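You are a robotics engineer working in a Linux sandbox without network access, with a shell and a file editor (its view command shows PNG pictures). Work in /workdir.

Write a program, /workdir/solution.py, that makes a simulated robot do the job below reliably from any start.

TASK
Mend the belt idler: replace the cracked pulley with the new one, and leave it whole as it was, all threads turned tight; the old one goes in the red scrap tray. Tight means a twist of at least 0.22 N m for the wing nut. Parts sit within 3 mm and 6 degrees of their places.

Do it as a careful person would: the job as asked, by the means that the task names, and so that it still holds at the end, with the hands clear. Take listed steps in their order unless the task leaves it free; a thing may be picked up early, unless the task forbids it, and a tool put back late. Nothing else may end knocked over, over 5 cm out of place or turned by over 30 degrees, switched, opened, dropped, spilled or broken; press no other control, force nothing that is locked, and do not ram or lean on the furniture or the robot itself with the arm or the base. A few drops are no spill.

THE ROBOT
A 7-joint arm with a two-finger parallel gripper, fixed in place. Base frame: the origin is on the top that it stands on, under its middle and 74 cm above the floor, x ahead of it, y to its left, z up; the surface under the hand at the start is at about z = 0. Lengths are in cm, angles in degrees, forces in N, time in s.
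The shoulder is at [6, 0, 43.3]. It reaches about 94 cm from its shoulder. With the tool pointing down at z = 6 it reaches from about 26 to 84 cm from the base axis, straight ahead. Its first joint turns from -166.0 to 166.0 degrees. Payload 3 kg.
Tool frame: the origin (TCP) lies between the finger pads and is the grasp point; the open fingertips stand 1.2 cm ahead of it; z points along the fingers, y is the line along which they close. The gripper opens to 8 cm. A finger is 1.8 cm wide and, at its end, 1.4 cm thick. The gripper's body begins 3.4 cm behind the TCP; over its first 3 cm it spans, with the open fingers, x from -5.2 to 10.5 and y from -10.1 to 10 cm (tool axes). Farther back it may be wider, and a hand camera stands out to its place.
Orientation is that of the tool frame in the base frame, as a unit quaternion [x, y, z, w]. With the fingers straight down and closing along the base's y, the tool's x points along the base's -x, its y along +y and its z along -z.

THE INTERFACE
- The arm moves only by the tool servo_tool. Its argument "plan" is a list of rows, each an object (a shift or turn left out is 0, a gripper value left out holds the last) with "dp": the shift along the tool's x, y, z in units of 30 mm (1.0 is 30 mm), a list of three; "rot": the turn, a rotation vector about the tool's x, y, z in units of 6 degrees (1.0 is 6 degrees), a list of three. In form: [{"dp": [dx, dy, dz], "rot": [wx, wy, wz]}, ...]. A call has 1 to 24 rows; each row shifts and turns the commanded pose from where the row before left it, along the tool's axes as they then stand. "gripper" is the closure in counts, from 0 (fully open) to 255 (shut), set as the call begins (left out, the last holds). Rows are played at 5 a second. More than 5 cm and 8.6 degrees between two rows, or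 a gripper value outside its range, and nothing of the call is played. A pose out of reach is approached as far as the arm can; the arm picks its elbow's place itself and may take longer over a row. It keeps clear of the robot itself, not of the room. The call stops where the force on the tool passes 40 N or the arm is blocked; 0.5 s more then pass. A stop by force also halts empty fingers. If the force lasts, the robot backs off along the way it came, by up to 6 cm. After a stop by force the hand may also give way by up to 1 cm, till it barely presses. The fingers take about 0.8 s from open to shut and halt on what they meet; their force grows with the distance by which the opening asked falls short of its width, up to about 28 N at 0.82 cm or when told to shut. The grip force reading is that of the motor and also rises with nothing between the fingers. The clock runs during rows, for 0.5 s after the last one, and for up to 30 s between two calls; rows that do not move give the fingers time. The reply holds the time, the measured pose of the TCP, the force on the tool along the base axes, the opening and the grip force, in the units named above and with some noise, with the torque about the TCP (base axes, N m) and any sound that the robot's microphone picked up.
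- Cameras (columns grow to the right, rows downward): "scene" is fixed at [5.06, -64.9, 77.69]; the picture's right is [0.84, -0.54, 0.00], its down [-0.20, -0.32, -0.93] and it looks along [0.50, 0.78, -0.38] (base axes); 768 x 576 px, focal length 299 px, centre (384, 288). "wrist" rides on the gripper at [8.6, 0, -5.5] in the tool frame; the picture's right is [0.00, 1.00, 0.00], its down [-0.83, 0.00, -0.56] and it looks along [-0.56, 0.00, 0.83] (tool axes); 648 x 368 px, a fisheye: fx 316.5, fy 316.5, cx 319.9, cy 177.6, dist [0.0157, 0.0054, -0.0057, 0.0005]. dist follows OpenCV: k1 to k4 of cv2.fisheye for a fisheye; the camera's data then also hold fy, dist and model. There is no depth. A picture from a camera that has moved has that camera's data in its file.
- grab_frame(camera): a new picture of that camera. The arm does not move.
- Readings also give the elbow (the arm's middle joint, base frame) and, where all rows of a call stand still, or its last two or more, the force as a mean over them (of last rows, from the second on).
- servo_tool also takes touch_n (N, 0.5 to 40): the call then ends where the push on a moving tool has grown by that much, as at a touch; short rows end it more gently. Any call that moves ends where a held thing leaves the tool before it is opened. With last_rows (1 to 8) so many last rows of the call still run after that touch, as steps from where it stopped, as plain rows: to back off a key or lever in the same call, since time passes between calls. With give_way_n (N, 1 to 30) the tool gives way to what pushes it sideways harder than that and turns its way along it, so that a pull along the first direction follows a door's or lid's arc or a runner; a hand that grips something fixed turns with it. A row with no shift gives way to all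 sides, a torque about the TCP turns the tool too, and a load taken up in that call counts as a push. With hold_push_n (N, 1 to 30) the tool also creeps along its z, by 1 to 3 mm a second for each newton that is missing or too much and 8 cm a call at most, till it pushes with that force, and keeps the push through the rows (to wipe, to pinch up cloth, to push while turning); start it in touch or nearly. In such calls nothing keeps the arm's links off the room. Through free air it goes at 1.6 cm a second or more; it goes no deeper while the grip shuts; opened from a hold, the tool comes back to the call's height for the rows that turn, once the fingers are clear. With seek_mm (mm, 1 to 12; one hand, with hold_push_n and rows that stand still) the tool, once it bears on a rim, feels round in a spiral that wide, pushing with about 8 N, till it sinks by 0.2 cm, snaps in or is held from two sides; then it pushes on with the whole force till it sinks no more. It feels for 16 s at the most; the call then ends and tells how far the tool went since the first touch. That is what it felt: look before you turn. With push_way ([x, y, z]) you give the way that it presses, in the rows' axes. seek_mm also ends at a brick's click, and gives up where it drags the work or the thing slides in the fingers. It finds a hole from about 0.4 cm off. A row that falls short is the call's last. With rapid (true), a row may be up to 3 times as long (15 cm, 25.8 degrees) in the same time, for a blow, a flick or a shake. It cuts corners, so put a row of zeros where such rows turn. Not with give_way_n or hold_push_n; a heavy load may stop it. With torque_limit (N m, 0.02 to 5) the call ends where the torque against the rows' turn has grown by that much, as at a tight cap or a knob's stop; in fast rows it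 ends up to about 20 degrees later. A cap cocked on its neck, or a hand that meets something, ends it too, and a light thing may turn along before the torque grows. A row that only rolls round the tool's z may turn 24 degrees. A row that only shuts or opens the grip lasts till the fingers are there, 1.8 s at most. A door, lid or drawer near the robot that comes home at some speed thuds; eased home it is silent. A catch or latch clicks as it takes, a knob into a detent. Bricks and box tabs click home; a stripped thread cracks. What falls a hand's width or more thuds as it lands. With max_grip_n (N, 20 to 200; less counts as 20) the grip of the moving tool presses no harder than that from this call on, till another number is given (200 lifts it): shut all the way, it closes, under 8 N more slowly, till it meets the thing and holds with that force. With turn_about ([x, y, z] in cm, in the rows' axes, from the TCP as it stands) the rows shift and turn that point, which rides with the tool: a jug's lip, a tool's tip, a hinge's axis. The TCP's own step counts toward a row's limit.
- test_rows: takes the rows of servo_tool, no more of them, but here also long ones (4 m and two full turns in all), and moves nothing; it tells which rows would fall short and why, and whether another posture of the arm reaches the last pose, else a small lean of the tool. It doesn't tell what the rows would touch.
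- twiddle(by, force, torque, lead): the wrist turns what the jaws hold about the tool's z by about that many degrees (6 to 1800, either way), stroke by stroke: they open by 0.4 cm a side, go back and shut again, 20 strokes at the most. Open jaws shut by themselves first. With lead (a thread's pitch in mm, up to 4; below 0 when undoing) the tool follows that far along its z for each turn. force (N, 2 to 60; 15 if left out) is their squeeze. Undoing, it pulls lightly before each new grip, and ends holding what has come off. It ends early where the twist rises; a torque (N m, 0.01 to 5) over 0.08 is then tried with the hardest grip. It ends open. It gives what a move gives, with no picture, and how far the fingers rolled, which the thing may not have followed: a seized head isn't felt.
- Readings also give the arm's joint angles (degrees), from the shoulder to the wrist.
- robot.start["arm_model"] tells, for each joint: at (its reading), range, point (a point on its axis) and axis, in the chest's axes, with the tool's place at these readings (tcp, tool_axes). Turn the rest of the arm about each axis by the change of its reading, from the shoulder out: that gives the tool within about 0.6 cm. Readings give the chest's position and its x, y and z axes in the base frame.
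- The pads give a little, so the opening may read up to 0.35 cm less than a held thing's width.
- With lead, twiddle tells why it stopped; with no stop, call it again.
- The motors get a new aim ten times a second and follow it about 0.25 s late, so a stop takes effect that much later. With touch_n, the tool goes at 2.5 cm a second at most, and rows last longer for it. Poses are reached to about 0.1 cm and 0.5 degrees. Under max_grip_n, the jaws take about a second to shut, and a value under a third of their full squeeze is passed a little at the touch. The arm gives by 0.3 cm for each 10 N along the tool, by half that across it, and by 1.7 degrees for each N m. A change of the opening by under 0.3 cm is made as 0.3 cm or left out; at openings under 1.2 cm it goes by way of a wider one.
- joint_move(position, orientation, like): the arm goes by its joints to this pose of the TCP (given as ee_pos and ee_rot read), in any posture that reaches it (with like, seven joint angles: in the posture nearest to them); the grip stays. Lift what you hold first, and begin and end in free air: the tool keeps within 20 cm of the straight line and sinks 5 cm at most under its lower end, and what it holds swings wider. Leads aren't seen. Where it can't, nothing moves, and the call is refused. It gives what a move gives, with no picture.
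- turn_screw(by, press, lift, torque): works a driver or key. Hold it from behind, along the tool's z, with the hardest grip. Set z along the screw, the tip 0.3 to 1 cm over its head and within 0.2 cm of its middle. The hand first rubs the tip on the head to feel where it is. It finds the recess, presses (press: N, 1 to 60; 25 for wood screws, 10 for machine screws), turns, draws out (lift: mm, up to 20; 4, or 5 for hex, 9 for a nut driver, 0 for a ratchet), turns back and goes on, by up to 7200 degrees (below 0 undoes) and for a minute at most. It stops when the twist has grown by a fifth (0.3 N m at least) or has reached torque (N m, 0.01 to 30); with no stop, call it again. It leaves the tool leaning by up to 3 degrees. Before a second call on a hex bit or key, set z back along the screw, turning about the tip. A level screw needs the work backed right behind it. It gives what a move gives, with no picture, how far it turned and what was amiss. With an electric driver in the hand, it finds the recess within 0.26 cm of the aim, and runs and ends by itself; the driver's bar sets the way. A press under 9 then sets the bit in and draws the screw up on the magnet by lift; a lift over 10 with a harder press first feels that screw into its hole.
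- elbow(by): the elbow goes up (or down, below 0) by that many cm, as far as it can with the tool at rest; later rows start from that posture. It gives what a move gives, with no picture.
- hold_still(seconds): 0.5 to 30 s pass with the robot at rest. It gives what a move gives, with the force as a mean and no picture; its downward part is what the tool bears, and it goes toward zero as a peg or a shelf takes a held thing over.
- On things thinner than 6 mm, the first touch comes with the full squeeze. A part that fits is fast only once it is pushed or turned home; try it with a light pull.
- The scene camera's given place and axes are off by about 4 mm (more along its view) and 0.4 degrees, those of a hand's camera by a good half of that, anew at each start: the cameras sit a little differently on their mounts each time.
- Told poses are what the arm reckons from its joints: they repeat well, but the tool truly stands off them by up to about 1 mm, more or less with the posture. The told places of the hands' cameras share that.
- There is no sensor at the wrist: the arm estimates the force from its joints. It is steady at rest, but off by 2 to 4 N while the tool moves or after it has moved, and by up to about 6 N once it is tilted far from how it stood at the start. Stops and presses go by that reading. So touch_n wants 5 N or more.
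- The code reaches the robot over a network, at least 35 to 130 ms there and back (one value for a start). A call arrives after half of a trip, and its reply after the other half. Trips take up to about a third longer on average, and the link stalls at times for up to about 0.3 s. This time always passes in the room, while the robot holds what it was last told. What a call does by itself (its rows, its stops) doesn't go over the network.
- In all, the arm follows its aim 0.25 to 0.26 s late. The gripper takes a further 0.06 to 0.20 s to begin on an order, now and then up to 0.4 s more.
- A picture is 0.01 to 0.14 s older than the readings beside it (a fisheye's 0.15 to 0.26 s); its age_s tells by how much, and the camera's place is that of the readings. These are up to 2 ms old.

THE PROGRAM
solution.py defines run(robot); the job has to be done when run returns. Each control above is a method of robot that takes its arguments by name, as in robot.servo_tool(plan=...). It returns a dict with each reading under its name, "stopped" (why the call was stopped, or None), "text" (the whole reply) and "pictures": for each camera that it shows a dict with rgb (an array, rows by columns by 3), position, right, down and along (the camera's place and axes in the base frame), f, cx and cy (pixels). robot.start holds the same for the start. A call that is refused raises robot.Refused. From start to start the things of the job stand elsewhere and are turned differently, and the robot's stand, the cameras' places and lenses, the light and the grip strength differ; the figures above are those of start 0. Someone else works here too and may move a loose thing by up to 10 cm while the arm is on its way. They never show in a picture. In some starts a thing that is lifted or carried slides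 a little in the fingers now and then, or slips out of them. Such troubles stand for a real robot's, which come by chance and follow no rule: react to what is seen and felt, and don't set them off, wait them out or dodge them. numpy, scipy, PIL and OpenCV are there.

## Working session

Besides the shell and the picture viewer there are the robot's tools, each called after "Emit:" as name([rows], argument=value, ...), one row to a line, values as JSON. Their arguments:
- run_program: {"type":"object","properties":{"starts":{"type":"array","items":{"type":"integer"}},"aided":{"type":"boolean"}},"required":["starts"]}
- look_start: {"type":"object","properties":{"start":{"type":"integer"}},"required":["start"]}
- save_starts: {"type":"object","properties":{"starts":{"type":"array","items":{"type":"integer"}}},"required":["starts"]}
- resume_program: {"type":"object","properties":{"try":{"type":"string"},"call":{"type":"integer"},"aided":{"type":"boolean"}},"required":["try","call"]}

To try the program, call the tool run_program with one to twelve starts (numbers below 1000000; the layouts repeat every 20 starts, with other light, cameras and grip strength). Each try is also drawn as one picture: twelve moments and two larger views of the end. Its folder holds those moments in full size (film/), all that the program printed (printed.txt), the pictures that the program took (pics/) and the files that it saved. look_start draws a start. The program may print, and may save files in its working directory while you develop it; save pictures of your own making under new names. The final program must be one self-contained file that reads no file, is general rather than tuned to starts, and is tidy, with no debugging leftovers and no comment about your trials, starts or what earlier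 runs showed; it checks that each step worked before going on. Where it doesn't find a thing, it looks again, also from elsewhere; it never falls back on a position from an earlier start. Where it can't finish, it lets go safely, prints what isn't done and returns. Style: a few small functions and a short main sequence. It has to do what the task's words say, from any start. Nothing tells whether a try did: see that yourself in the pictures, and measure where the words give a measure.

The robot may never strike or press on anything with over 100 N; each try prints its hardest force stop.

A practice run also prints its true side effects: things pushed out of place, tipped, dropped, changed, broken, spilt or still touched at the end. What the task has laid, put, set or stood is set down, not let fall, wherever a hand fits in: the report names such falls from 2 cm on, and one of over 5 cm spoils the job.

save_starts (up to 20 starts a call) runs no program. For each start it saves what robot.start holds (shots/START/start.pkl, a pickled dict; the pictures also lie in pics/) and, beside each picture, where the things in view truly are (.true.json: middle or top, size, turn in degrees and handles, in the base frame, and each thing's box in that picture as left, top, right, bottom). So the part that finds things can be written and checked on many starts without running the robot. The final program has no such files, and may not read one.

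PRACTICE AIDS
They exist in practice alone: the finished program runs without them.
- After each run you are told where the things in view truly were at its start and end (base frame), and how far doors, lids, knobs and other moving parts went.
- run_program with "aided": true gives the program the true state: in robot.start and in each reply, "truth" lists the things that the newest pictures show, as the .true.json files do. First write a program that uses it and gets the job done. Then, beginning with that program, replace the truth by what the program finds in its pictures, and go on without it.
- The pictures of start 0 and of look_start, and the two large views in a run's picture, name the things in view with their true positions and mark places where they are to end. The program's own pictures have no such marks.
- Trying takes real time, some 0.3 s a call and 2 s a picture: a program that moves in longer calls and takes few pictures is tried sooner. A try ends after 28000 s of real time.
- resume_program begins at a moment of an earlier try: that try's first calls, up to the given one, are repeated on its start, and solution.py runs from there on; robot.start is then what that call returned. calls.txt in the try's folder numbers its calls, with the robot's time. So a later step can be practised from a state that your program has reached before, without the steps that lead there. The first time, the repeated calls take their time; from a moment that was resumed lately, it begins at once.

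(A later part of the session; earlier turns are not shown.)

```bash
cd /workdir && sed -n 330,760p solution.py
```

```text
    """How well the picture has the wings of a nut that stands at this point, and their heading."""
    return max((wing_fit(view, foot + (0, 0, NUT.height), heading - 90, 0, 0, (-1, 1)), heading)
               for heading in range(0, 180, 3))


def search_fallen(view, centre, half, floor):
    """The best match for a nut on its side: likeness, place, heading from its hub to its wings, and tilt."""
    top = floor + NUT.radius
    sight = at(centre, top) - view.position
    step = np.linalg.norm(sight) / view.picture["f"]
    grid, reach = at(square(centre, half + 2.5, step), top), int(4 / step)
    fits = [np.float32(view.edge_fit(grid, at(unit(angle), 0)) * view.shows(grid)) for angle in (0, 45)]
    matches = []
    for heading, rest in product(range(0, 360, 8), RESTS):
        points, tangents = (v[:, :2] - v[:, 2:] * sight[:2] / sight[2] for v in wing_outline(heading, *rest))
        kernel = np.zeros((2 * reach + 1, 2 * reach + 1, 2))
        np.add.at(kernel, tuple(np.rint(reach + points / step).astype(int).T[::-1]),
                  unit(2 * np.degrees(np.arctan2(tangents[:, 1], tangents[:, 0]))))
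        scores = sum(cv2.filter2D(fit, -1, kernel[..., i], borderType=cv2.BORDER_CONSTANT)
                     for i, fit in enumerate(fits))
        matches.append((scores.max(), *grid.reshape(-1, 3)[scores.argmax(), :2], heading / 10, rest))
    found = []
    for _, *start, rest in sorted(matches)[-6:]:
        x = climb(lambda x: wing_fit(view, at(x, top), 10 * x[2], *rest), np.array(start), 0.15)
        found.append((wing_fit(view, at(x, top), 10 * x[2], *rest), at(x, floor), 10 * x[2], rest[0]))
    return max(found, key=lambda match: match[0])


# ---------------------------------------------------------------- the bench

def disc(radius):
    return (apart(square((0, 0), radius, CELL), (0, 0)) <= radius).astype(np.uint8)


def bare_table(view, grid, near):
    """Which cells show the plain grey top that reaches unbroken to the cells marked as near."""
    points = at(grid, 0)
    smooth = cv2.GaussianBlur(view.log, (0, 0), 1.0)
    slopes = np.dstack([cv2.Sobel(smooth, cv2.CV_32F, *order, scale=1 / 8) for order in ((1, 0), (0, 1))])
    busy = cv2.dilate(np.sqrt(2 * (slopes ** 2).mean(2)), np.ones((3, 3)))[..., None]
    plain = view.shows(points) & (sample(busy, view.project(points))[..., 0] < 0.03)
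    patches, count = ndimage.label(ndimage.binary_opening(plain & (greyness(view.colour(points)) > 0.5), disc(1)))
    sizes = np.bincount(patches[near], minlength=count + 1) * (np.arange(count + 1) > 0)
    return (sizes > 0.25 * sizes.max())[patches]


def hand_points(gap, held=None):
    """Points on the underside of the hand and of what it holds, in the tool frame."""
    fingers = [(x, side * (gap / 2 + out), z) for x in (-0.9, 0.9) for side in (-1, 1)
               for out, z in ((0, 1.2), (1.4, 1.2), (2.4, -0.8), (3.6, -2.2))]
    body = [(x, y, -3.4) for x in np.linspace(-5.2, 10.5, 12) for y in np.linspace(-10.1, 10.1, 15)
            if x < 3.5 or abs(y) < 4.5]
    wrist = [ring(5.2, 8) - (0, 0, back) for back in (9, 15, 21)]
    load = [ring(radius, 12) + (0, 0, held.hold) for radius in (0.9, 2.7)] if held else []
    return np.vstack([fingers, body, *wrist, *load])


class Bench:
    """What stands where on the table, and how low the hand may come over it."""

    def __init__(self, views, stud, heading):
        self.stud, self.heading = stud, heading
        self.places = {part: at(stud, part.seat) for part in (NUT, COLLAR, OLD)}
        self.tray, self.blocked = None, []
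        self.grid = square(stud, 75, CELL)
        x, y = local(self.grid, stud, heading)
        bare = np.any([bare_table(view, self.grid, box(x, y, -24, 15, 14)) for view in views], axis=0)
        self.unseen = ~np.any([view.shows(at(self.grid, 0)) for view in views], axis=0)
        self.clutter = ~bare & ~box(x, y, -18.5, 9.5, 8)
        stand = box(self.grid[..., 0], self.grid[..., 1] - 4.5, -19, 15, 17.5)
        steel = box(x, y - 1, -14.5, -3, 4)
        self.fixtures = np.max([BOARD_TOP * box(x, y, -16, 7, 6), 4.5 * steel, 10 * stand,
                                STUD_TIP * (np.hypot(x, y) < 0.8)], axis=0)

    def note(self, part, foot):
        self.places[part] = foot
        self.clutter &= apart(self.grid, foot) > part.radius + 1.8

    def note_tray(self, centre, heading):
        self.tray = (centre, heading)
        self.clutter &= ~box(*local(self.grid, *self.tray), -11.5, 11.5, 10)

    def in_tray(self, xy, inset=0):
        return box(*local(xy, *self.tray), inset - 7.2, 7.2 - inset, 5.7 - inset)

    def on_stud(self, foot):
        return apart(foot, self.stud) < 0.3

    def stud_between(self, eye, point):
        """Whether the line of sight to a point passes through the stud or a part on it."""
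        sight = np.linspace(eye, point, 50)
        return np.any((apart(sight, self.stud) < 1) & (sight[:, 2] < STUD_TIP + NEW.height))

    def floor(self, xy, part):
        """The height on which a loose part stands at this place."""
        pulley = any(self.on_stud(foot) for other, foot in self.places.items() if other in (OLD, NEW))
        if pulley and part in (NUT, COLLAR) and apart(xy, self.stud) < NEW.radius:
            return NEW.seat + NEW.height
        if box(*local(xy, self.stud, self.heading), -16, 7, 6):
            return BOARD_TOP
        return TRAY_FLOOR if self.tray and self.in_tray(xy) else 0

    def heights(self, without=None):
        """The map of heights. Unknown things are taken to lean back like the leaflet behind the board."""
        clutter = ndimage.binary_opening(self.clutter, disc(1.5))
        in_front = [self.read(clutter, self.grid - shift * unit(self.heading + 90)) for shift in range(11)]
        depth = np.cumprod(in_front, axis=0).sum(0) * (local(self.grid, self.stud, self.heading)[1] > 12)
        rising = 2.75 * (np.maximum(depth - 0.5, CELL * ndimage.distance_transform_edt(clutter)) - 1)
        layers = [self.fixtures, clutter * np.clip(rising * ~self.unseen, TRAY_RIM, 27)]
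        if self.tray:
            layers.append(TRAY_RIM * (self.in_tray(self.grid, -0.9) & ~self.in_tray(self.grid)))
        for part, foot in self.places.items():
            radius, height = WING.max(0) if part is NUT else (part.radius, part.height)
            layers.append((foot[2] + height) * (apart(self.grid, foot) < radius + 0.3) * (part is not without))
        return np.max(layers, axis=0).astype(np.float32)

    def read(self, chart, xy):
        cells = np.rint((xy[..., :2] - self.grid[0, 0]) / CELL).astype(int).clip(0, len(chart) - 1)
        return chart[cells[..., 1], cells[..., 0]]

    def lowest(self, poses, points, margin, without):
        """For each pose the least height of the TCP at which the points keep the margin from everything."""
        chart = cv2.dilate(self.heights(without), disc(margin))
        turned = np.array([facing(*pose[3:]).apply(points) for pose in poses])
        return (self.read(chart, turned[..., :2] + poses[:, None, :2]) - turned[..., 2]).max(1)

    def crowding(self, poses, gap, part):
        """For each pose a measure of how close the hand comes to anything but the part."""
        tried = sum(np.all(abs(poses - pose) < (2, 2, 9, 20, 9), axis=1) for pose in self.blocked)
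        return 100 * tried + sum(weight * (self.lowest(poses, hand_points(gap), margin, part) - poses[:, 2]).clip(0)
                                 for margin, weight in ((0.5, 20), (1, 6), (2, 2), (3, 0.5)))

    def open_ground(self, margin=0, tried=()):
        """A test for places in reach where a loose part may lie, this far from tall things and not yet tried."""
        heights = self.heights()
        chart = (heights < 12) & (cv2.dilate(heights, disc(margin)) < 25) & ~self.unseen
        chart &= np.all([abs(apart(self.grid, AXIS) - 50) < 37, *(apart(self.grid, xy) > 2 for xy in tried)], axis=0)
        return lambda xy: self.read(chart, xy)

    def parking_spots(self, part):
        """Roomy spots on the table, near the stud."""
        heights = self.heights(part)
        room, from_tall = (CELL * ndimage.distance_transform_edt(heights <= limit) for limit in (0, 11))
        reachable = abs(apart(self.grid, AXIS) - 52) < 18
        distance = np.maximum(apart(self.grid, self.stud), 13)
        cost = distance + 6 * np.maximum(6 - room, 0) + 2 * np.maximum(17 - from_tall, 0) + 100 * ~reachable
        return at(self.grid.reshape(-1, 2)[np.argsort(cost, axis=None)[:20:5]], 0)

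    def tray_spots(self):
        """Spots in the tray that leave a pulley clear of its walls."""
        spots = square(self.tray[0], 4, 1).reshape(-1, 2)
        return at(spots[self.in_tray(spots, OLD.radius + 0.9)], TRAY_FLOOR)


# ---------------------------------------------------------------- the arm

class Arm:
    """Moves the hand through poses and keeps book of where the robot has been told to hold it."""

    def __init__(self, robot):
        self.robot, self.reply = robot, robot.start
        self.mount = np.zeros(6)
        self.held = None
        self.take_bearings()

    @property
    def position(self):
        return np.array(self.reply["ee_pos"], float)

    def take_bearings(self):
        self.told, self.told_turn = self.position, Rot.from_quat(self.reply["ee_rot"])
        x, y, _ = self.told_turn.as_matrix().T
        yaw = nearest(np.degrees(np.arctan2(-y[0], y[1])), azimuth(self.told) + 45)
        self.pose = np.array([*self.told, yaw, 5 * round(np.degrees(np.arcsin(x[2])) / 5)])

    def rows(self, poses):
        """The rows that lead through the poses, rounded as the robot plays them, and where they end."""
        position, turn, rows = self.told, self.told_turn, []
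        for pose in poses:
            shift = turn.inv().apply(pose[:3] - position).round(2)
            twist = (turn.inv() * facing(*pose[3:])).as_rotvec(degrees=True).round(1)
            position, turn = position + turn.apply(shift), turn * Rot.from_rotvec(twist, degrees=True)
            rows.append({"dp": (shift / 3).tolist(), "rot": (twist / 6).tolist()})
        return rows, position, turn

    def call(self, control, **arguments):
        try:
            self.reply = control(**arguments)
        except self.robot.Refused as refusal:
            self.take_bearings()
            raise Trouble(f"the robot refused a move ({refusal})") from None
        return self.reply["stopped"]

    def play(self, rows, **options):
        """Plays rows; returns why they stopped, where the options ask for a stop."""
        stopped = self.call(self.robot.servo_tool, plan=rows, **options)
        if not stopped and np.linalg.norm(self.position - self.told) > 0.8:
            stopped = "it fell short"
        if stopped or "seek_mm" in options:
            self.take_bearings()
        if self.held and (self.reply["opening"] < 0.3 or "left the tool" in (stopped or "")):
            part, self.held = self.held, None
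            raise Slip(part)
        if stopped and not {"touch_n", "torque_limit", "seek_mm"} & set(options):
            raise Trouble(f"the hand did not get there ({stopped})")
        return stopped

    def follow(self, poses, **options):
        for first in range(0, len(poses), 24):
            rows, self.told, self.told_turn = self.rows(poses[first:first + 24])
            self.pose = poses[first + len(rows) - 1].copy()
            stopped = self.play(rows, **options)
            if stopped:
                return stopped
        return None

    def move(self, xy=None, z=None, yaw=None, tilt=None, step=3, **options):
        x, y = (None, None) if xy is None else xy[:2]
        goal = [now if new is None else new for now, new in zip(self.pose, (x, y, z, yaw, tilt))]
        return self.follow(line(self.pose, goal, step)[1:], **options)

    def centre(self, xy, z=None):
        """Brings the hand exactly over a point, in spite of the friction in its joints."""
        self.move(xy, z, step=1)
        for _ in range(4):
            if apart(self.position, xy) < 0.035:
                break
            self.move(self.pose[:2] + 0.6 * (xy[:2] - self.position[:2]))

    def lower(self, z, step=0.15):
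        """Feels its way down; tells whether it touched something."""
        return self.move(z=z, step=step, touch_n=7) is not None

    def roll(self, yaw, rise=0, turn=20, **options):
        """Turns the upright hand about its own axis."""
        count = max(int(np.ceil(abs(yaw - self.pose[3]) / turn)), 1)
        steps = np.linspace((0, 0), (-rise, self.pose[3] - yaw), count + 1)
        sinks, twists = np.diff(steps[:, 0].round(2)), np.diff(steps[:, 1].round(1))
        self.told = self.told + self.told_turn.apply([0, 0, sinks.sum()])
        self.told_turn = self.told_turn * Rot.from_rotvec([0, 0, twists.sum()], degrees=True)
        self.pose[2:4] = self.pose[2] + rise, yaw
        return self.play([{"dp": [0, 0, sink / 3], "rot": [0, 0, twist / 6]}
                          for sink, twist in zip(sinks.tolist(), twists.tolist())], **options)

    def wait(self, **options):
        return self.play([{"dp": [0, 0, 0]}] * 3, **options)

    def open(self, gap=8.0):
        self.held = None
        if abs(self.reply["opening"] - gap) > 0.2:
            self.wait(gripper=round(255 * (1 - gap / 8)))

    def fits(self, part):
        """Whether the jaws stand as far apart as the part is wide."""
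        return abs(self.reply["opening"] - 2 * part.radius) < 0.45

    def grip(self, part, anyhow=False):
        self.wait(gripper=255)
        if not (self.fits(part) or anyhow and 2 * part.radius < self.reply["opening"] < part.gap - 0.5):
            self.open(part.gap)
            raise Trouble(f"the jaws did not shut on the {part.name}")
        self.held = part

    def can_reach(self, *poses):
        path = [line(start, end, 20, 60)[1:] for start, end in zip((self.pose, *poses), poses)]
        return "would fall short" not in self.robot.test_rows(plan=self.rows(np.vstack(path))[0])

    def straighten(self, limit):
        """Raises an elbow that has swung out to the side by more than the limit."""
        for _ in range(4):
            if abs(self.reply["joint angles"][2]) < limit:
                break
            self.call(self.robot.elbow, by=20)
            self.take_bearings()

    def rise(self):
        """Lifts the empty hand clear of everything, or as near to that as this posture allows."""
        self.move(z=max(self.pose[2], HOVER))
        self.move(within(self.pose, *EASY), tilt=0)
        self.straighten(20)
        try:
            self.move(within(self.pose, FOLDED, 80), FLIGHT)
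        except Trouble:
            if self.reply["stopped"] or self.pose[2] < 22:
                raise

    def swing(self, position, turn, like):
        """Goes by the joints, to the posture nearest to these joint angles."""
        stopped = self.call(self.robot.joint_move, position=position.tolist(),
                            orientation=turn.as_quat().tolist(), like=list(like))
        self.take_bearings()
        if stopped:
            raise Trouble(f"the hand did not get there ({stopped})")

    def fly(self, pose):
        """Takes the empty hand to a pose high above the table, and ends with the elbow up."""
        if self.pose[2] < FLIGHT - 1:
            self.rise()
        self.swing(pose[:3], facing(*pose[3:]), [azimuth(pose), 0, 0, 135, 0, 45, azimuth(pose) - pose[3]])

    def bend(self, posture):
        """Goes to these joint angles in small steps."""
        model = self.robot.start["arm_model"]
        for angles in np.linspace(self.reply["joint angles"], posture, 5)[1:]:
            tcp, turn = np.array(model["tcp"]), Rot.from_matrix(np.transpose(model["tool_axes"]))
            for point, axis, change in reversed(list(zip(model["point"], model["axis"], angles - model["at"]))):
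                joint = Rot.from_rotvec(np.multiply(axis, change), degrees=True)
                tcp, turn = point + joint.apply(tcp - point), joint * turn
            self.swing(tcp + self.reply["chest position"], turn, angles.tolist())

    def unhook(self):
        """Frees an arm that reaches round behind the mast: it stretches up, turns and comes down in front."""
        elbow = np.array(self.reply["elbow"])
        ahead, left = local(MAST, elbow, azimuth(self.position, elbow))
        if ahead > 0 and left < 9:
            for posture in PAST_MAST:
                self.bend(posture)

    def look(self):
        self.reply = self.robot.hold_still(seconds=0.5)
        if not self.held:
            self.told = self.told + 0.25 * (self.position - self.told)
        return View(self.robot.grab_frame(camera="wrist")["pictures"]["wrist"], self.mount)


# ---------------------------------------------------------------- finding things


def look_down(arm, xy, turn=90, height=52):
    """A picture from high above a point, or as near to that as is safe, with the hand turned from outward."""
    yaw = azimuth(xy) + turn
    camera = at(within(xy, FOLDED + 4 - 10 * unit(turn)[0], 56), height)
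    arm.fly(np.r_[camera - facing(yaw, 25).apply(CAMERA), yaw, 25])
    return arm.look()


def look_about(arm, xy, height=52):
    """Pictures from above of a place, and then of the table to both sides of it."""
    for swing in (0, -25, 25, -50, 50):
        for turn in (90, 150, 40):
            with suppress(Trouble):
                yield look_down(arm, AXIS + 48 * unit(azimuth(xy) + swing) if swing else xy, turn, height)


def spot_board(view, near):
    return match_shape(view, near, BOARD_TOP, brownness, board_shape, range(0, 360, 5))


def find_board(arm):
    """The rough place of the stud and the heading of the board."""
    for view in look_about(arm, within(arm.position, 48, 48)):
        score, stud, _ = spot_board(view, view.position)
        if score > 0.4:
            with suppress(Trouble):
                score, stud, heading = spot_board(look_down(arm, stud, 20), stud)
                if score > 0.52:
                    return stud, heading
    raise Trouble("the idler is not to be seen")


def measure_stud(arm, stud):
    """Sights the nut from all round; that gives the stud's exact place and the camera's true mount."""
    sightings, bearing, top = [], azimuth(stud), NUT.seat + NUT.height
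    fit = np.r_[stud, arm.mount]

    def misfit(x):
        errors = [(view.remount(x[2:]).project(at(x[:2], top)) - pixel) / 0.5 for view, pixel in sightings]
        return np.concatenate([*errors, x[2:] / 0.25])

    arm.fly(np.r_[within(stud, FOLDED, 70), FLIGHT, bearing + 180, 0])
    for z, turn in ((17, 180), (13, 180), (13, 90), (13, 0), (13, -90), (9, None)):
        if turn is None and len(sightings) < 3:
            break
        across = None if turn is not None else wings(sightings[-1][0], at(fit[:2], NUT.seat))[1] + 90
        arm.move(yaw=bearing + turn if across is None else nearest(across, bearing - 15, 180))
        arm.move(fit[:2], z)
        view = arm.look()
        score, foot = search(view, NUT, fit[:2], 2 if not sightings else 1, NUT.seat)
        if score > 0.45:
            sightings.append((view, view.project(at(foot, top))))
            fit = least_squares(misfit, fit, loss="soft_l1", f_scale=2).x
            arm.mount = fit[2:]
    if len(sightings) < 4 or np.median(abs(misfit(fit)[:-6])) > 3:
        raise Trouble("the wing nut is not to be seen on the stud")
    return fit[:2]


def survey(arm):
    """Maps the bench round the idler."""
    arm.open()
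    arm.unhook()
    stud, heading = find_board(arm)
    side = np.clip(nearest(heading - 90 - azimuth(stud), 45), -35, 125)
    views = [look_down(arm, stud, side + turn) for turn in (-67.5, -22.5, 22.5, 67.5)]
    stud = measure_stud(arm, stud)
    bench = Bench([view.remount(arm.mount) for view in views], stud, heading)
    score, centre, turn = max((spot_tray(view) for view in views), key=lambda found: found[0])
    if score > 0.6:
        bench.note_tray(centre, turn)
    score, foot = max((search(view, NEW, stud, 55, 0, bench.open_ground()) for view in views),
                      key=lambda found: found[0])
    if score > 0.6:
        bench.note(NEW, foot)
    return bench


def spot_tray(view):
    return match_shape(view, view.position, 3, redness, tray_shape, range(0, 180, 5))


def find_tray(arm, bench):
    for view in look_about(arm, bench.tray[0] if bench.tray else bench.stud, 42):
        score, centre, heading = spot_tray(view)
        if 0.4 < score < 0.7:
            score, centre, heading = spot_tray(look_down(arm, centre, 90, 42))
        if score > 0.65:
            return bench.note_tray(centre, heading)
    raise Trouble("the scrap tray is not to be seen")


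def spot_on_stud(view, bench, part):
    """Where the part's foot is, if the picture shows it on the stud."""
    heights = np.arange(part.seat - 0.2, STUD_TIP, 0.04)
    feet = np.concatenate([at(square(bench.stud, 0.1, 0.05).reshape(-1, 2), z) for z in heights])
    scores = likeness(view, part, feet + (0, 0, part.height), hollow=part is NUT)
    return at(bench.stud, max(feet[scores.argmax(), 2], part.seat)) if scores.max() > 0.42 else None


def spot_loose(view, bench, part, centre, half):
    """Where the part's foot is, if the picture shows it standing near the centre."""
    found = [search(view, part, centre, half, floor, bench.open_ground()) for floor in (0, BOARD_TOP)]
```

```bash
cd /workdir && sed -n 760,1170p solution.py
```

```text
    found = [search(view, part, centre, half, floor, bench.open_ground()) for floor in (0, BOARD_TOP)]
    if apart(centre, bench.stud) < 6:
        found.append(search(view, part, bench.stud, NEW.radius, bench.floor(bench.stud, part)))
    score, foot = max(found, key=lambda match: match[0])
    if score > SURE and foot[2] != bench.floor(foot, part):
        score, foot = search(view, part, foot, 2.5, bench.floor(foot, part))
    if score < SURE or bench.stud_between(view.position, foot + (0, 0, part.height)):
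        return None
    look_alike = part is NUT and (score < SURE + 0.08 or wings(view, foot)[0] < 0.08)  # a screw head, or a bore
    return None if look_alike else foot


def guesses(arm, bench, part):
    """Places worth a close look for a part, the likeliest first, and how far about each to look."""
    last, tried = bench.places.get(part), []
    if last is not None:
        yield last, 14
        if 0.3 < apart(last, bench.stud) < 14:
            yield bench.stud, 14
    near = bench.stud if last is None else last
    for view in look_about(arm, near, 42):
        untried = bench.open_ground(10, tried)
        score, foot, *_ = search_fallen(view, near, 13, 0) if part is NUT else search_askew(view, part, near, 20)
        if score < SURE + 0.1 or not untried(foot):
            score, foot = search(view, part, view.position, 45, 0, untried)
        if score > SURE:
            tried.append(foot)
            yield foot, 3


def find(arm, bench, part):
    """Finds a part and leaves the hand above it; returns where its foot is and the picture."""
    for guess, half in guesses(arm, bench, part):
        on_stud = bench.on_stud(guess)
        try:
            pose = stud_pose(bench) if on_stud else best_pose(arm, bench, part, [guess], part.gap, attitudes(), True)
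            travel(arm, bench, pose, HOVER + 0.5 * on_stud)
        except Trouble:
            continue
        arm.open()
        view = arm.look()
        foot = spot_on_stud(view, bench, part) if on_stud else None
        if foot is None:
            foot = spot_loose(view, bench, part, guess, half)
        if part is NUT:
            moved = not on_stud and stand_up(arm, bench, view, guess if foot is None else foot)
        else:
            moved = foot is None and lay_flat(arm, bench, part, view, guess, half)
        if moved:
            raise Trouble(f"the {part.name} keeps falling over")
        if foot is not None:
            bench.note(part, foot)
            return foot, view
        bench.blocked.append(pose)
    raise Lost(f"the {part.name} is not to be seen")


# ---------------------------------------------------------------- moving parts

def stud_pose(bench, tilt=0):
    """The pose at the stud in which the jaws close across the board."""
    return np.array([*bench.stud, HOVER, nearest(bench.heading, azimuth(bench.stud) + 45, 180), tilt])


def attitudes(yaws=range(0, 360, 15), tilt=0, leeway=(0, 15, -15, 30), cost=0):
    """Yaws and tilts to choose from, each with its cost."""
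    return [(yaw, tilt + more, cost + 3 * abs(more / 15) ** 3) for yaw in yaws for more in leeway]


def best_pose(arm, bench, part, feet, gap, choices, look=False):
    """The pose in reach that leaves the hand most room while it has the part at one of these places."""
    table = np.array([(*foot[:2], foot[2] + part.hold, nearest(yaw, azimuth(foot) + 45), tilt, cost)
                      for foot in feet for yaw, tilt, cost in choices], float)
    poses, costs = table[:, :5], table[:, 5]
    if look:
        poses[:, :2] = within(poses, *EASY)
    costs += bench.crowding(poses, gap, part) + abs(poses[:, 3] - arm.pose[3]) / 180
    order = np.argsort(costs + 0.1 * apart(poses, np.mean(feet, axis=0)))
    turned = poses[:, 3] - azimuth(poses)
    lean = -poses[:, 4] * np.cos(np.radians(turned))
    likely = (abs(turned - 45) < 155) & (apart(poses, AXIS) < 77 + 0.26 * lean)
    for pose in poses[order[likely[order]][:100]]:
        above = np.r_[pose[:2], HOVER, pose[3:]]
        if arm.can_reach(above, above if look else pose):
            return pose
    raise Trouble(f"the place of the {part.name} is out of reach")


def travel(arm, bench, goal, height=0):
    """Takes the hand over the goal, as low as is safe but no lower than the height."""
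    guard = {}
    if arm.pose[2] > FLIGHT - 5 and not arm.held:
        arm.fly(np.r_[within(goal, FOLDED, 70), FLIGHT, goal[3:]])
        guard["touch_n"] = 15
    stops = np.array([arm.pose, arm.pose, goal, goal])
    stops[1:3, :2], stops[:, 2] = within(stops[1:3], *EASY), arm.pose[2]
    path = np.vstack([arm.pose, *(line(start, end, 2)[1:] for start, end in zip(stops, stops[1:]))])
    needed = bench.lowest(path, hand_points(8, arm.held), 1.5, arm.held)
    needed = np.maximum(np.maximum(needed, TRAY_RIM + (arm.held or NUT).hold) + 1.2, height)
    ramps = 1.5 * apart(path[:, None], path)
    path[:, 2] = np.maximum((needed - ramps).max(1), arm.pose[2] - ramps[0])
    if path[0, 2] > arm.pose[2] + 0.1:
        arm.move(z=path[0, 2], step=1 if arm.held else 2.5)
    if arm.follow(path[1:], **guard) or path[-1, 2] > needed[-1] + 0.1 and arm.move(z=needed[-1], **guard):
        raise Trouble("something is in the way of the hand")
    arm.straighten(40)
    arm.move(yaw=goal[3])


def take(arm, bench, part, foot, view):
    (take_off if bench.on_stud(foot) else pick_up)(arm, bench, part, foot, view)


def take_off(arm, bench, part, foot, view):
    """Lifts a part off the stud."""
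    if part is NUT:
        unscrew(arm, bench, foot, wings(view, foot)[1])
    else:
        reach_for(arm, bench, part, foot)
    arm.move(z=STUD_TIP + 0.6 + part.hold, step=0.3)


def pick_up(arm, bench, part, foot, view):
    """Grips a loose part; the nut is best taken by its hub, with the wings aslant between the jaws."""
    choices = attitudes()
    if part is NUT:
        choices += attitudes(wings(view, foot)[1] + np.array([-20, 160, 20, 200]), cost=-20)
    travel(arm, bench, best_pose(arm, bench, part, [foot], part.gap, choices), foot[2] + part.height + 4.7)
    score, seen = search(arm.look(), part, foot, 1.5, foot[2])
    if score < 0.3:
        raise Trouble(f"the {part.name} has moved")
    reach_for(arm, bench, part, seen)


def reach_for(arm, bench, part, foot):
    arm.open(part.gap)
    arm.centre(foot)
    for _ in range(2):
        if not arm.lower(foot[2] + part.hold, 0.25):
            arm.centre(foot, foot[2] + part.hold)
            return arm.grip(part, anyhow=not bench.on_stud(foot))
    bench.blocked.append(arm.pose)
    raise Trouble(f"something is in the way of the {part.name}")


def seize(arm, bench, part, place, choices):
    """Grips a part that has fallen over, as if its foot were at this place; tells whether that worked."""
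    bench.note(part, place)
    with suppress(Trouble):
        travel(arm, bench, best_pose(arm, bench, part, [place], part.gap, choices + attitudes()), place[2] + 7)
        reach_for(arm, bench, part, place)
    return arm.held is part


def stand_up(arm, bench, view, near):
    """Sees to a nut that lies on its side near this place; tells whether there was one.

    The hand leans back, takes it by the tips of its wings and swings over, which puts it on its foot.
    Where there is no room for that, the nut is first laid down in the open, turned the right way.
    """
    score, place, heading, tilt = search_fallen(view, near, 2, bench.floor(near, NUT))
    least = 0.68 if place[2] == BOARD_TOP else 0.61
    if score < least or abs(place[2] - bench.read(bench.heights(NUT), place)) > 0.5:
        return False
    if not seize(arm, bench, NUT, place + at(0.2 * unit(heading), 0.15), [(heading + 180, -20, -12)]):
        return False
    spots, (yaw, lean) = bench.parking_spots(NUT), arm.pose[3:]
    if lean == -20:
        set_down(arm, bench, spots, attitudes(tilt=45 if tilt == 90 else tilt - 110, leeway=[0]))
    else:
        roomy = best_pose(arm, bench, NUT, spots, NUT.gap, attitudes(tilt=-20, leeway=[0]))
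        set_down(arm, bench, [at(roomy, 0)], attitudes([yaw + roomy[3] - heading - 180], lean, [0]))
    return True


def lay_flat(arm, bench, part, view, near, half):
    """Sees to a round part that lies askew or on its edge near this place; tells whether there was one."""
    score, middle, heading, tilt = search_askew(view, part, near, half)
    if score < 0.65 or apart(middle, bench.stud) < 1.5:
        return False
    place = at(middle, max(middle[2] + 0.3, bench.floor(middle, part) + 1.4) - part.hold)
    if not seize(arm, bench, part, place, attitudes([heading, heading + 180], leeway=[0], cost=-tilt / 3)):
        return False
    set_down(arm, bench, bench.parking_spots(part), attitudes(tilt=45 if tilt > 55 else arm.pose[4], leeway=[0]))
    return True


def over_tray(arm):
    """Whether the camera sees the tray's floor under the hand."""
    points = at(arm.position, TRAY_FLOOR) + ring(3)
    return redness(arm.look().colour(points[local(points, arm.position, arm.pose[3])[0] < 0])).mean() > 0.6


def set_down(arm, bench, spots, choices=None):
    """Stands the part that the hand holds on the best of these spots."""
    part, gap, tilt = arm.held, arm.reply["opening"] + 1.3, arm.pose[4]
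    pose = best_pose(arm, bench, part, spots, gap, choices or attitudes(tilt=tilt, leeway=[0]))
    travel(arm, bench, pose)
    if spots[0][2] == TRAY_FLOOR and not over_tray(arm):
        raise Trouble("the scrap tray has moved")
    for _ in range(3):
        arm.lower(pose[2] - 0.6, 0.2)
        if arm.position[2] < pose[2] + 1.1 + 0.5 * part.radius * abs(unit(pose[4] - tilt)[1]):
            arm.open(gap)
            return bench.note(part, at(pose, spots[0][2]))
    bench.clutter |= apart(bench.grid, pose) < 3
    raise Trouble(f"something is in the way of the {part.name}")


def put_on_stud(arm, bench):
    """Slides the part that the hand holds down the stud, as far as it goes without turning."""
    part = arm.held
    if abs(arm.pose[4]) > 15 or not arm.fits(part):
        raise Trouble(f"the {part.name} needs a straighter grip")
    travel(arm, bench, stud_pose(bench, arm.pose[4]))
    arm.centre(bench.stud, STUD_TIP + 1.2 + part.hold)
    rest = THREAD_START if part is NUT else part.seat
    down = arm.told_turn.inv().apply([0, 0, -1]).round(3).tolist()

    def seated():
        return part is not NUT and arm.position[2] < rest + part.hold + 0.25

    for _ in range(3):
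        arm.lower(rest + part.hold - 0.7)
        sank = not seated() and "it sank" in (arm.wait(hold_push_n=10, seek_mm=5, push_way=down) or "")
        if seated() or sank and arm.position[2] < rest + part.hold + 0.9:
            arm.open(part.gap)
            return bench.note(part, at(bench.stud, rest))
        if not sank:
            break
    raise Trouble(f"the {part.name} does not go on the stud")


# ---------------------------------------------------------------- the thread

def grip_nut(arm, bench, foot, yaw, towards):
    """Takes the nut on the stud by its hub, at the yaw or half a turn from it."""
    arm.move(yaw=nearest(yaw, towards, 180))
    reach_for(arm, bench, NUT, foot)


def regrip(arm, bench, yaw, foot_z):
    """Lets go of the nut on the stud and takes it again after half a turn of the hand."""
    arm.open(NUT.gap)
    arm.roll(yaw)
    arm.move(bench.stud, foot_z + NUT.hold)
    arm.grip(NUT)


def comes_off(arm):
    """Tries the nut with a light pull."""
    if arm.move(z=THREAD_START + NUT.hold + 0.8, step=0.1, touch_n=7):
        arm.move(z=THREAD_START + NUT.hold)
        return False
    return True


def unscrew(arm, bench, foot, heading):
    """Turns the nut in half turns until a light pull lifts it."""
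    end, height = azimuth(bench.stud) + 135, foot[2]
    grip_nut(arm, bench, foot, heading + 25, end - 150)
    if height > THREAD_START - PITCH and comes_off(arm):
        return
    for stroke in range(24):
        rise = PITCH * (end - arm.pose[3]) / 360
        if arm.roll(end, rise, 20 if stroke else 10, torque_limit=1.5):
            break
        height += rise
        if height > THREAD_START + 0.75 * PITCH and comes_off(arm):
            return
        regrip(arm, bench, end - 180, min(height, THREAD_START))
    arm.open(NUT.gap)
    raise Trouble("the wing nut does not come off")


def screw_on(arm, bench, foot, heading):
    """Turns the nut on the stud in half turns until it is tight."""
    end, height = azimuth(bench.stud) - 45, min(foot[2], THREAD_START)
    grip_nut(arm, bench, at(foot, height), heading - 25, end + 150)
    try:
        for _ in range(24):
            near_seat = height < NUT.seat + 1.5 * PITCH
            height = max(height - PITCH * (arm.pose[3] - end) / 360, NUT.seat)
            while arm.pose[3] > end + 1:
                sink = PITCH * (arm.pose[3] - end) / 360 * (height > NUT.seat)
                stopped = arm.roll(end, -sink, 10 if near_seat else 20, torque_limit=0.45)
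                if (stopped or near_seat) and draw_tight(arm):
                    return
            regrip(arm, bench, end + 180, height)
        raise Trouble("the wing nut does not come tight")
    finally:
        arm.open(NUT.gap)


def draw_tight(arm):
    """Turns the nut on in small steps as long as it resists; tells whether it is tight."""
    twists = []
    while len(twists) < 12 and min(twists[-2:], default=1) > 0.15:
        arm.roll(arm.pose[3] - 2.5)
        twists.append(arm.reply["torque"][2])
        if len(twists) > 1 and min(twists[-2:]) > TWIST:
            return True
    return False


# ---------------------------------------------------------------- the job

def take_aside(arm, bench, part):
    foot, view = find(arm, bench, part)
    if apart(foot, bench.stud) > 9:
        return True
    take(arm, bench, part, foot, view)
    set_down(arm, bench, bench.parking_spots(part))
    return False


def scrap(arm, bench, part):
    find_tray(arm, bench)
    foot, view = find(arm, bench, part)
    if bench.in_tray(foot):
        return True
    take(arm, bench, part, foot, view)
    set_down(arm, bench, bench.tray_spots(), attitudes(tilt=arm.pose[4]))
    return False


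def fit(arm, bench, part):
    foot, view = find(arm, bench, part)
    if bench.on_stud(foot) and foot[2] < part.seat + 0.4:
        return True
    take(arm, bench, part, foot, view)
    put_on_stud(arm, bench)
    return False


def fasten(arm, bench, part):
    foot, view = find(arm, bench, part)
    if not bench.on_stud(foot):
        take(arm, bench, part, foot, view)
        put_on_stud(arm, bench)
        foot, view = find(arm, bench, part)
    if bench.on_stud(foot):
        screw_on(arm, bench, foot, wings(view, foot)[1])
        foot, _ = find(arm, bench, part)
    return bench.on_stud(foot) and foot[2] < part.seat + 0.4


STEPS = [("take off the wing nut", take_aside, NUT),
         ("take off the collar", take_aside, COLLAR),
         ("put the cracked pulley in the scrap tray", scrap, OLD),
         ("fit the new pulley", fit, NEW),
         ("fit the collar", fit, COLLAR),
         ("fit and tighten the wing nut", fasten, NUT),
         ("check that the cracked pulley is still in the tray", scrap, OLD)]


def free_hand(arm, bench):
    if arm.held:
        set_down(arm, bench, bench.parking_spots(arm.held))


def carry_out(step, arm, bench, part):
    """Repeats a step until its own look shows that it is done."""
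    trouble = Trouble(f"the {part.name} does not stay where it is put")
    for _ in range(12):
        try:
            free_hand(arm, bench)
            if step(arm, bench, part):
                return
        except Slip as slip:
            trouble = slip
            bench.note(slip.part, at(arm.position, bench.floor(arm.position, slip.part)))
        except Trouble as other:
            if isinstance(other, Lost) and isinstance(trouble, Lost):
                break
            trouble = other
    raise trouble


def persist(times, action, *arguments):
    for _ in range(times - 1):
        with suppress(Trouble):
            return action(*arguments)
    return action(*arguments)


def withdraw(arm, bench):
    """Sets down what the hand holds, where it stands if need be, and lifts the hand clear."""
    with suppress(Trouble):
        free_hand(arm, bench)
    with suppress(Trouble):
        if arm.held:
            arm.lower(0)
        arm.open()
        arm.move(z=max(arm.pose[2], 20))


def run(robot):
    arm, bench, steps = Arm(robot), None, list(STEPS)
    try:
        bench = persist(3, survey, arm)
        while steps:
            _, step, part = steps[0]
            carry_out(step, arm, bench, part)
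            steps.pop(0)
    except Trouble as trouble:
        print(f"Stopped: {trouble}. Not done: {'; '.join(name for name, *_ in steps)}.")
    withdraw(arm, bench)
```

Emit:
run_program(starts=[220,221,222,223,224,225,226,227,228,229])

```text
start 220: the program ran to its end; ended at 667 s after 417 calls; force stops 0; side effects: none; picture: runs/065_start220/film.png
truly, at the start (base frame, cm): new pulley middle [32.0, 9.5, 1.3], turned -173.0 degrees; spacer collar middle [56.5, 21.0, 6.6], turned 0.0 degrees; wing nut middle [56.5, 21.0, 8.4], turned 0.0 degrees; cracked pulley middle [56.5, 21.0, 4.7], turned 0.0 degrees; red scrap tray top [76.4, 12.1, 0.4], turned -24.0 degrees; ribbon reel middle [37.0, -11.0, 0.9], turned -9.0 degrees
truly, at the end (base frame, cm): new pulley middle [56.6, 21.0, 4.7], turned 142.0 degrees; spacer collar middle [56.6, 21.0, 6.6], turned 2.0 degrees; wing nut middle [56.5, 21.0, 8.4], turned 5.0 degrees; cracked pulley middle [76.4, 12.0, 1.7], turned 30.0 degrees; red scrap tray top [76.4, 12.1, 0.4], turned -24.0 degrees; scrap tray middle [76.4, 12.1, 1.8], turned -24.0 degrees

start 221: the program ran to its end; ended at 671 s after 415 calls; force stops 0; side effects: none; picture: runs/065_start221/film.png
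truly, at the start (base frame, cm): new pulley middle [6.2, 35.8, 1.3], turned -36.0 degrees; spacer collar middle [21.6, 51.3, 6.6], turned 45.0 degrees; wing nut middle [21.6, 51.3, 8.4], turned 45.0 degrees; cracked pulley middle [21.6, 51.3, 4.7], turned 45.0 degrees; red scrap tray top [43.2, 56.2, 0.4], turned 85.0 degrees; scrap tray middle [43.2, 56.2, 1.8], turned 85.0 degrees; ribbon reel middle [30.4, 14.8, 0.9], turned 36.0 degrees
truly, at the end (base frame, cm): new pulley middle [21.6, 51.3, 4.7], turned 128.0 degrees; spacer collar middle [21.6, 51.3, 6.6], turned 44.0 degrees; wing nut middle [21.6, 51.3, 8.4], turned -167.0 degrees; cracked pulley middle [43.5, 56.4, 1.7], turned 30.0 degrees; red scrap tray top [43.2, 56.2, 0.4], turned 85.0 degrees; scrap tray middle [43.2, 56.2, 1.8], turned 85.0 degrees; leaflet middle [1.8, 69.8, 13.3], turned 54.0 degrees

start 222: the program ran to its end; ended at 703 s after 441 calls; force stops 0; side effects: none; picture: runs/065_start222/film.png
truly, at the start (base frame, cm): new pulley middle [27.3, -14.5, 1.3], turned 133.0 degrees; spacer collar middle [51.3, -14.5, 6.6], turned -45.0 degrees; wing nut middle [51.3, -14.5, 8.4], turned -45.0 degrees; cracked pulley middle [51.3, -14.5, 4.7], turned -45.0 degrees; red scrap tray top [71.8, -38.4, 0.4], turned -29.0 degrees; leaflet middle [71.8, 10.7, 13.3], turned -42.0 degrees
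truly, at the end (base frame, cm): new pulley middle [51.3, -14.5, 4.7], turned 58.0 degrees; spacer collar middle [51.4, -14.5, 6.6], turned 104.0 degrees; wing nut middle [51.3, -14.5, 8.4], turned -79.0 degrees; cracked pulley middle [71.8, -38.4, 1.7], turned -90.0 degrees; red scrap tray top [71.8, -38.4, 0.4], turned -29.0 degrees; scrap tray middle [71.8, -38.4, 1.8], turned -29.0 degrees

start 223: the program ran to its end; ended at 669 s after 420 calls; force stops 0; side effects: none; picture: runs/065_start223/film.png
truly, at the start (base frame, cm): new pulley middle [15.5, 29.0, 1.3], turned 85.0 degrees; spacer collar middle [21.6, 51.3, 6.6], turned 45.0 degrees; wing nut middle [21.6, 51.3, 8.4], turned 45.0 degrees; cracked pulley middle [21.6, 51.3, 4.7], turned 45.0 degrees; red scrap tray top [45.4, 58.0, 0.4], turned 68.0 degrees; ribbon reel middle [30.4, 14.8, 0.9], turned 36.0 degrees
truly, at the end (base frame, cm): new pulley middle [21.6, 51.3, 4.7], turned -110.0 degrees; spacer collar middle [21.6, 51.4, 6.6], turned 44.0 degrees; wing nut middle [21.6, 51.3, 8.4], turned -7.0 degrees; cracked pulley middle [45.4, 57.6, 1.7], turned 15.0 degrees; red scrap tray top [45.4, 58.0, 0.4], turned 68.0 degrees; scrap tray middle [45.4, 58.0, 1.8], turned 68.0 degrees

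start 224: the program ran to its end; ended at 660 s after 418 calls; force stops 0; side effects: none; picture: runs/065_start224/film.png
truly, at the start (base frame, cm): new pulley middle [46.3, 16.3, 1.3], turned -78.0 degrees; spacer collar middle [51.5, 26.0, 6.6], turned 0.0 degrees; wing nut middle [51.5, 26.0, 8.4], turned 0.0 degrees; cracked pulley middle [51.5, 26.0, 4.7], turned 0.0 degrees; red scrap tray top [81.6, 21.5, 0.4], turned 11.0 degrees; ribbon reel middle [32.0, -6.0, 0.9], turned -9.0 degrees
truly, at the end (base frame, cm): new pulley middle [51.5, 26.0, 4.7], turned -167.0 degrees; spacer collar middle [51.6, 26.1, 6.6], turned -1.0 degrees; wing nut middle [51.5, 26.0, 8.4], turned 144.0 degrees; cracked pulley middle [81.4, 20.1, 1.7], turned 75.0 degrees; red scrap tray top [81.6, 21.5, 0.4], turned 11.0 degrees; scrap tray middle [81.6, 21.5, 1.8], turned 11.0 degrees

start 225: the program ran to its end; ended at 668 s after 420 calls; force stops 0; side effects: none; picture: runs/065_start225/film.png
truly, at the start (base frame, cm): new pulley middle [61.6, 34.7, 1.3], turned 173.0 degrees; spacer collar middle [51.5, 21.0, 6.6], turned 0.0 degrees; wing nut middle [51.5, 21.0, 8.4], turned 0.0 degrees; cracked pulley middle [51.5, 21.0, 4.7], turned 0.0 degrees; red scrap tray top [77.4, 35.0, 0.4], turned 7.0 degrees; leaflet middle [57.7, 57.4, 13.3], turned -2.0 degrees; scrap tray middle [77.4, 35.0, 1.8], turned 7.0 degrees
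truly, at the end (base frame, cm): new pulley middle [51.5, 21.0, 4.7], turned 8.0 degrees; spacer collar middle [51.6, 21.0, 6.6], turned 18.0 degrees; wing nut middle [51.5, 21.0, 8.4], turned 11.0 degrees; cracked pulley middle [76.9, 34.2, 1.7], turned 80.0 degrees; red scrap tray top [77.4, 35.0, 0.4], turned 7.0 degrees; scrap tray middle [77.4, 35.0, 1.8], turned 7.0 degrees; leaflet middle [57.7, 57.4, 13.3], turned -2.0 degrees; drum glide middle [96.7, 63.8, 1.2], turned 10.0 degrees; drum glide middle [102.0, 60.0, 1.2], turned 60.0 degrees; glide bin middle [102.0, 62.0, 2.3], turned 0.0 degrees

start 226: the program ran to its end; ended at 670 s after 437 calls; force stops 0; side effects: none; picture: runs/065_start226/film.png
truly, at the start (base frame, cm): new pulley middle [37.0, 21.7, 1.3], turned 167.0 degrees; spacer collar middle [35.7, 44.2, 6.6], turned 45.0 degrees; wing nut middle [35.7, 44.2, 8.4], turned 45.0 degrees; cracked pulley middle [35.7, 44.2, 4.7], turned 45.0 degrees; red scrap tray top [56.0, 50.7, 0.4], turned 29.0 degrees; leaflet middle [11.2, 49.1, 13.3], turned 53.0 degrees
truly, at the end (base frame, cm): new pulley middle [35.7, 44.2, 4.7], turned 92.0 degrees; spacer collar middle [35.7, 44.3, 6.6], turned -1.0 degrees; wing nut middle [35.7, 44.2, 8.4], turned 56.0 degrees; cracked pulley middle [55.7, 50.8, 1.7], turned 90.0 degrees; red scrap tray top [56.0, 50.7, 0.4], turned 29.0 degrees; scrap tray middle [56.0, 50.7, 1.8], turned 29.0 degrees

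start 227: the program ran to its end; ended at 648 s after 422 calls; force stops 0; side effects: none; picture: runs/065_start227/film.png
truly, at the start (base frame, cm): new pulley middle [62.0, 29.3, 1.3], turned -2.0 degrees; spacer collar middle [49.1, 12.4, 6.6], turned -135.0 degrees; wing nut middle [49.1, 12.4, 8.4], turned -135.0 degrees; cracked pulley middle [49.1, 12.4, 4.7], turned -135.0 degrees; red scrap tray top [40.4, -3.9, 0.4], turned -141.0 degrees; scrap tray middle [40.4, -3.9, 1.8], turned -141.0 degrees
truly, at the end (base frame, cm): new pulley middle [49.2, 12.4, 4.7], turned -17.0 degrees; spacer collar middle [49.2, 12.5, 6.6], turned -135.0 degrees; cracked pulley middle [40.7, -4.2, 1.7], turned -90.0 degrees; red scrap tray top [40.4, -3.9, 0.4], turned -141.0 degrees; scrap tray middle [40.4, -3.9, 1.8], turned -141.0 degrees; leaflet middle [68.2, -20.5, 13.3], turned -127.0 degrees

start 228: the program ran to its end; ended at 906 s after 595 calls; force stops 11, the hardest at 66 N; side effects: none; picture: runs/065_start228/film.png
truly, at the start (base frame, cm): new pulley middle [27.6, 29.3, 1.3], turned 176.0 degrees; spacer collar middle [56.5, 26.0, 6.6], turned 0.0 degrees; wing nut middle [56.5, 26.0, 8.4], turned 0.0 degrees; cracked pulley middle [56.5, 26.0, 4.7], turned 0.0 degrees; red scrap tray top [74.0, 20.8, 0.4], turned -8.0 degrees; ribbon reel middle [37.0, -6.0, 0.9], turned -9.0 degrees
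truly, at the end (base frame, cm): new pulley middle [56.5, 26.0, 4.7], turned 56.0 degrees; spacer collar middle [56.4, 26.0, 6.6], turned 166.0 degrees; wing nut middle [56.5, 26.0, 7.9], turned 91.0 degrees; cracked pulley middle [74.1, 20.7, 1.7], turned 50.0 degrees; red scrap tray top [74.0, 20.8, 0.4], turned -8.0 degrees; scrap tray middle [74.0, 20.8, 1.8], turned -8.0 degrees; leaflet middle [61.4, 58.2, 13.3], turned -17.0 degrees

start 229: the program ran to its end; ended at 734 s after 448 calls; force stops 0; side effects: none; picture: runs/065_start229/film.png
truly, at the start (base frame, cm): new pulley middle [51.2, 62.1, 1.3], turned -63.0 degrees; spacer collar middle [27.9, 33.6, 6.6], turned -135.0 degrees; wing nut middle [27.9, 33.6, 8.4], turned -135.0 degrees; cracked pulley middle [27.9, 33.6, 4.7], turned -135.0 degrees; red scrap tray top [7.0, 27.9, 0.4], turned -109.0 degrees; ribbon reel middle [19.1, 70.0, 0.9], turned -144.0 degrees; scrap tray middle [7.0, 27.9, 1.8], turned -109.0 degrees
truly, at the end (base frame, cm): new pulley middle [27.9, 33.6, 4.7], turned 102.0 degrees; spacer collar middle [28.0, 33.6, 6.6], turned -136.0 degrees; wing nut middle [27.9, 33.6, 8.4], turned -166.0 degrees; cracked pulley middle [8.5, 31.0, 1.7], turned 106.0 degrees; red scrap tray top [7.0, 27.9, 0.4], turned -109.0 degrees; scrap tray middle [7.0, 27.9, 1.8], turned -109.0 degrees; ribbon reel middle [19.1, 70.0, 0.9], turned -144.0 degrees
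```

```bash
cd /workdir && for s in 227 228; do echo == $s; cat runs/065_start$s/printed.txt; ls runs/065_start$s runs/065_start$s/pics | head -80; done; wc runs/065_start228/calls.txt; head -c 1500 runs/065_start228/calls.txt
```

```text
== 227
runs/065_start227:
calls.txt
film
film.png
pics
printed.txt
solution.py

runs/065_start227/pics:
000_scene.json
000_scene.png
000_wrist.json
000_wrist.png
003_wrist.json
003_wrist.png
007_wrist.json
007_wrist.png
010_wrist.json
010_wrist.png
014_wrist.json
014_wrist.png
017_wrist.json
017_wrist.png
021_wrist.json
021_wrist.png
027_wrist.json
027_wrist.png
031_wrist.json
031_wrist.png
036_wrist.json
036_wrist.png
041_wrist.json
041_wrist.png
046_wrist.json
046_wrist.png
050_wrist.json
050_wrist.png
057_wrist.json
057_wrist.png
170_wrist.json
170_wrist.png
176_wrist.json
176_wrist.png
204_wrist.json
204_wrist.png
210_wrist.json
210_wrist.png
217_wrist.json
217_wrist.png
238_wrist.json
238_wrist.png
247_wrist.json
247_wrist.png
256_wrist.json
256_wrist.png
261_wrist.json
261_wrist.png
267_wrist.json
267_wrist.png
294_wrist.json
294_wrist.png
300_wrist.json
300_wrist.png
306_wrist.json
306_wrist.png
338_wrist.json
338_wrist.png
343_wrist.json
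343_wrist.png
349_wrist.json
349_wrist.png
368_wrist.json
368_wrist.png
455_wrist.json
455_wrist.png
461_wrist.json
461_wrist.png
469_wrist.json
469_wrist.png
== 228
runs/065_start228:
calls.txt
film
film.png
pics
printed.txt
solution.py

runs/065_start228/pics:
000_scene.json
000_scene.png
000_wrist.json
000_wrist.png
003_wrist.json
003_wrist.png
007_wrist.json
007_wrist.png
011_wrist.json
011_wrist.png
014_wrist.json
014_wrist.png
018_wrist.json
018_wrist.png
021_wrist.json
021_wrist.png
027_wrist.json
027_wrist.png
032_wrist.json
032_wrist.png
037_wrist.json
037_wrist.png
042_wrist.json
042_wrist.png
047_wrist.json
047_wrist.png
052_wrist.json
052_wrist.png
059_wrist.json
059_wrist.png
168_wrist.json
168_wrist.png
174_wrist.json
174_wrist.png
182_wrist.json
182_wrist.png
190_wrist.json
190_wrist.png
221_wrist.json
221_wrist.png
227_wrist.json
227_wrist.png
241_wrist.json
241_wrist.png
246_wrist.json
246_wrist.png
254_wrist.json
254_wrist.png
261_wrist.json
261_wrist.png
287_wrist.json
287_wrist.png
315_wrist.json
315_wrist.png
339_wrist.json
339_wrist.png
345_wrist.json
345_wrist.png
369_wrist.json
369_wrist.png
375_wrist.json
375_wrist.png
382_wrist.json
382_wrist.png
413_wrist.json
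413_wrist.png
416_wrist.json
416_wrist.png
419_wrist.json
419_wrist.png
422_wrist.json
  595  2380 13461 runs/065_start228/calls.txt
1 3.1 s joint_move
2 4.2 s hold_still
3 4.4 s grab_frame
4 7.0 s joint_move
5 8.2 s hold_still
6 8.3 s grab_frame
7 11.6 s joint_move
8 12.7 s hold_still
9 12.9 s grab_frame
10 14.5 s joint_move
11 15.6 s hold_still
12 15.7 s grab_frame
13 17.4 s joint_move
14 18.6 s hold_still
15 18.7 s grab_frame
16 20.4 s joint_move
17 21.5 s hold_still
18 21.7 s grab_frame
19 26.1 s joint_move
20 26.9 s servo_tool
21 28.8 s servo_tool
22 29.9 s hold_still
23 30.0 s grab_frame
24 30.9 s servo_tool
25 32.0 s servo_tool
26 33.1 s hold_still
27 33.2 s grab_frame
28 36.3 s servo_tool
29 37.1 s servo_tool
30 38.3 s hold_still
31 38.4 s grab_frame
32 41.5 s servo_tool
33 42.3 s servo_tool
34 43.5 s hold_still
35 43.6 s grab_frame
36 46.7 s servo_tool
37 47.5 s servo_tool
38 48.9 s hold_still
39 49.0 s grab_frame
40 53.9 s servo_tool
41 54.9 s servo_tool
42 56.1 s hold_still
43 56.2 s grab_frame
44 59.8 s servo_tool
45 63.2 s servo_tool
46 64.0 s servo_tool
47 65.2 s hold_still
48 65.3 s grab_frame
49 66.8 s servo_tool
50 68.2 s servo_tool
51 69.1 s servo_tool
52 69.9 s servo_tool
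53 70.7 s servo_tool
54 71.6 s servo_tool
55 72.4 s servo_tool
56 76.6 s servo_tool
57 77.5 s servo_tool
58 78.3 s servo_tool
59 79.1 s servo_tool
60 79.9 s servo_tool
61 80.8 s servo_tool
62 82.4 s servo_tool
63 86.0 s servo_tool
64 88.1 s servo_tool
65 90.5 s servo_tool
66 91.3 s servo_tool
67 93.2 s servo_tool
68 95.6 s servo_tool
69 97.3 s servo_tool
70 99.7 s servo_tool
71 100.5 s servo_tool
72 102.2 s servo_tool
7
```

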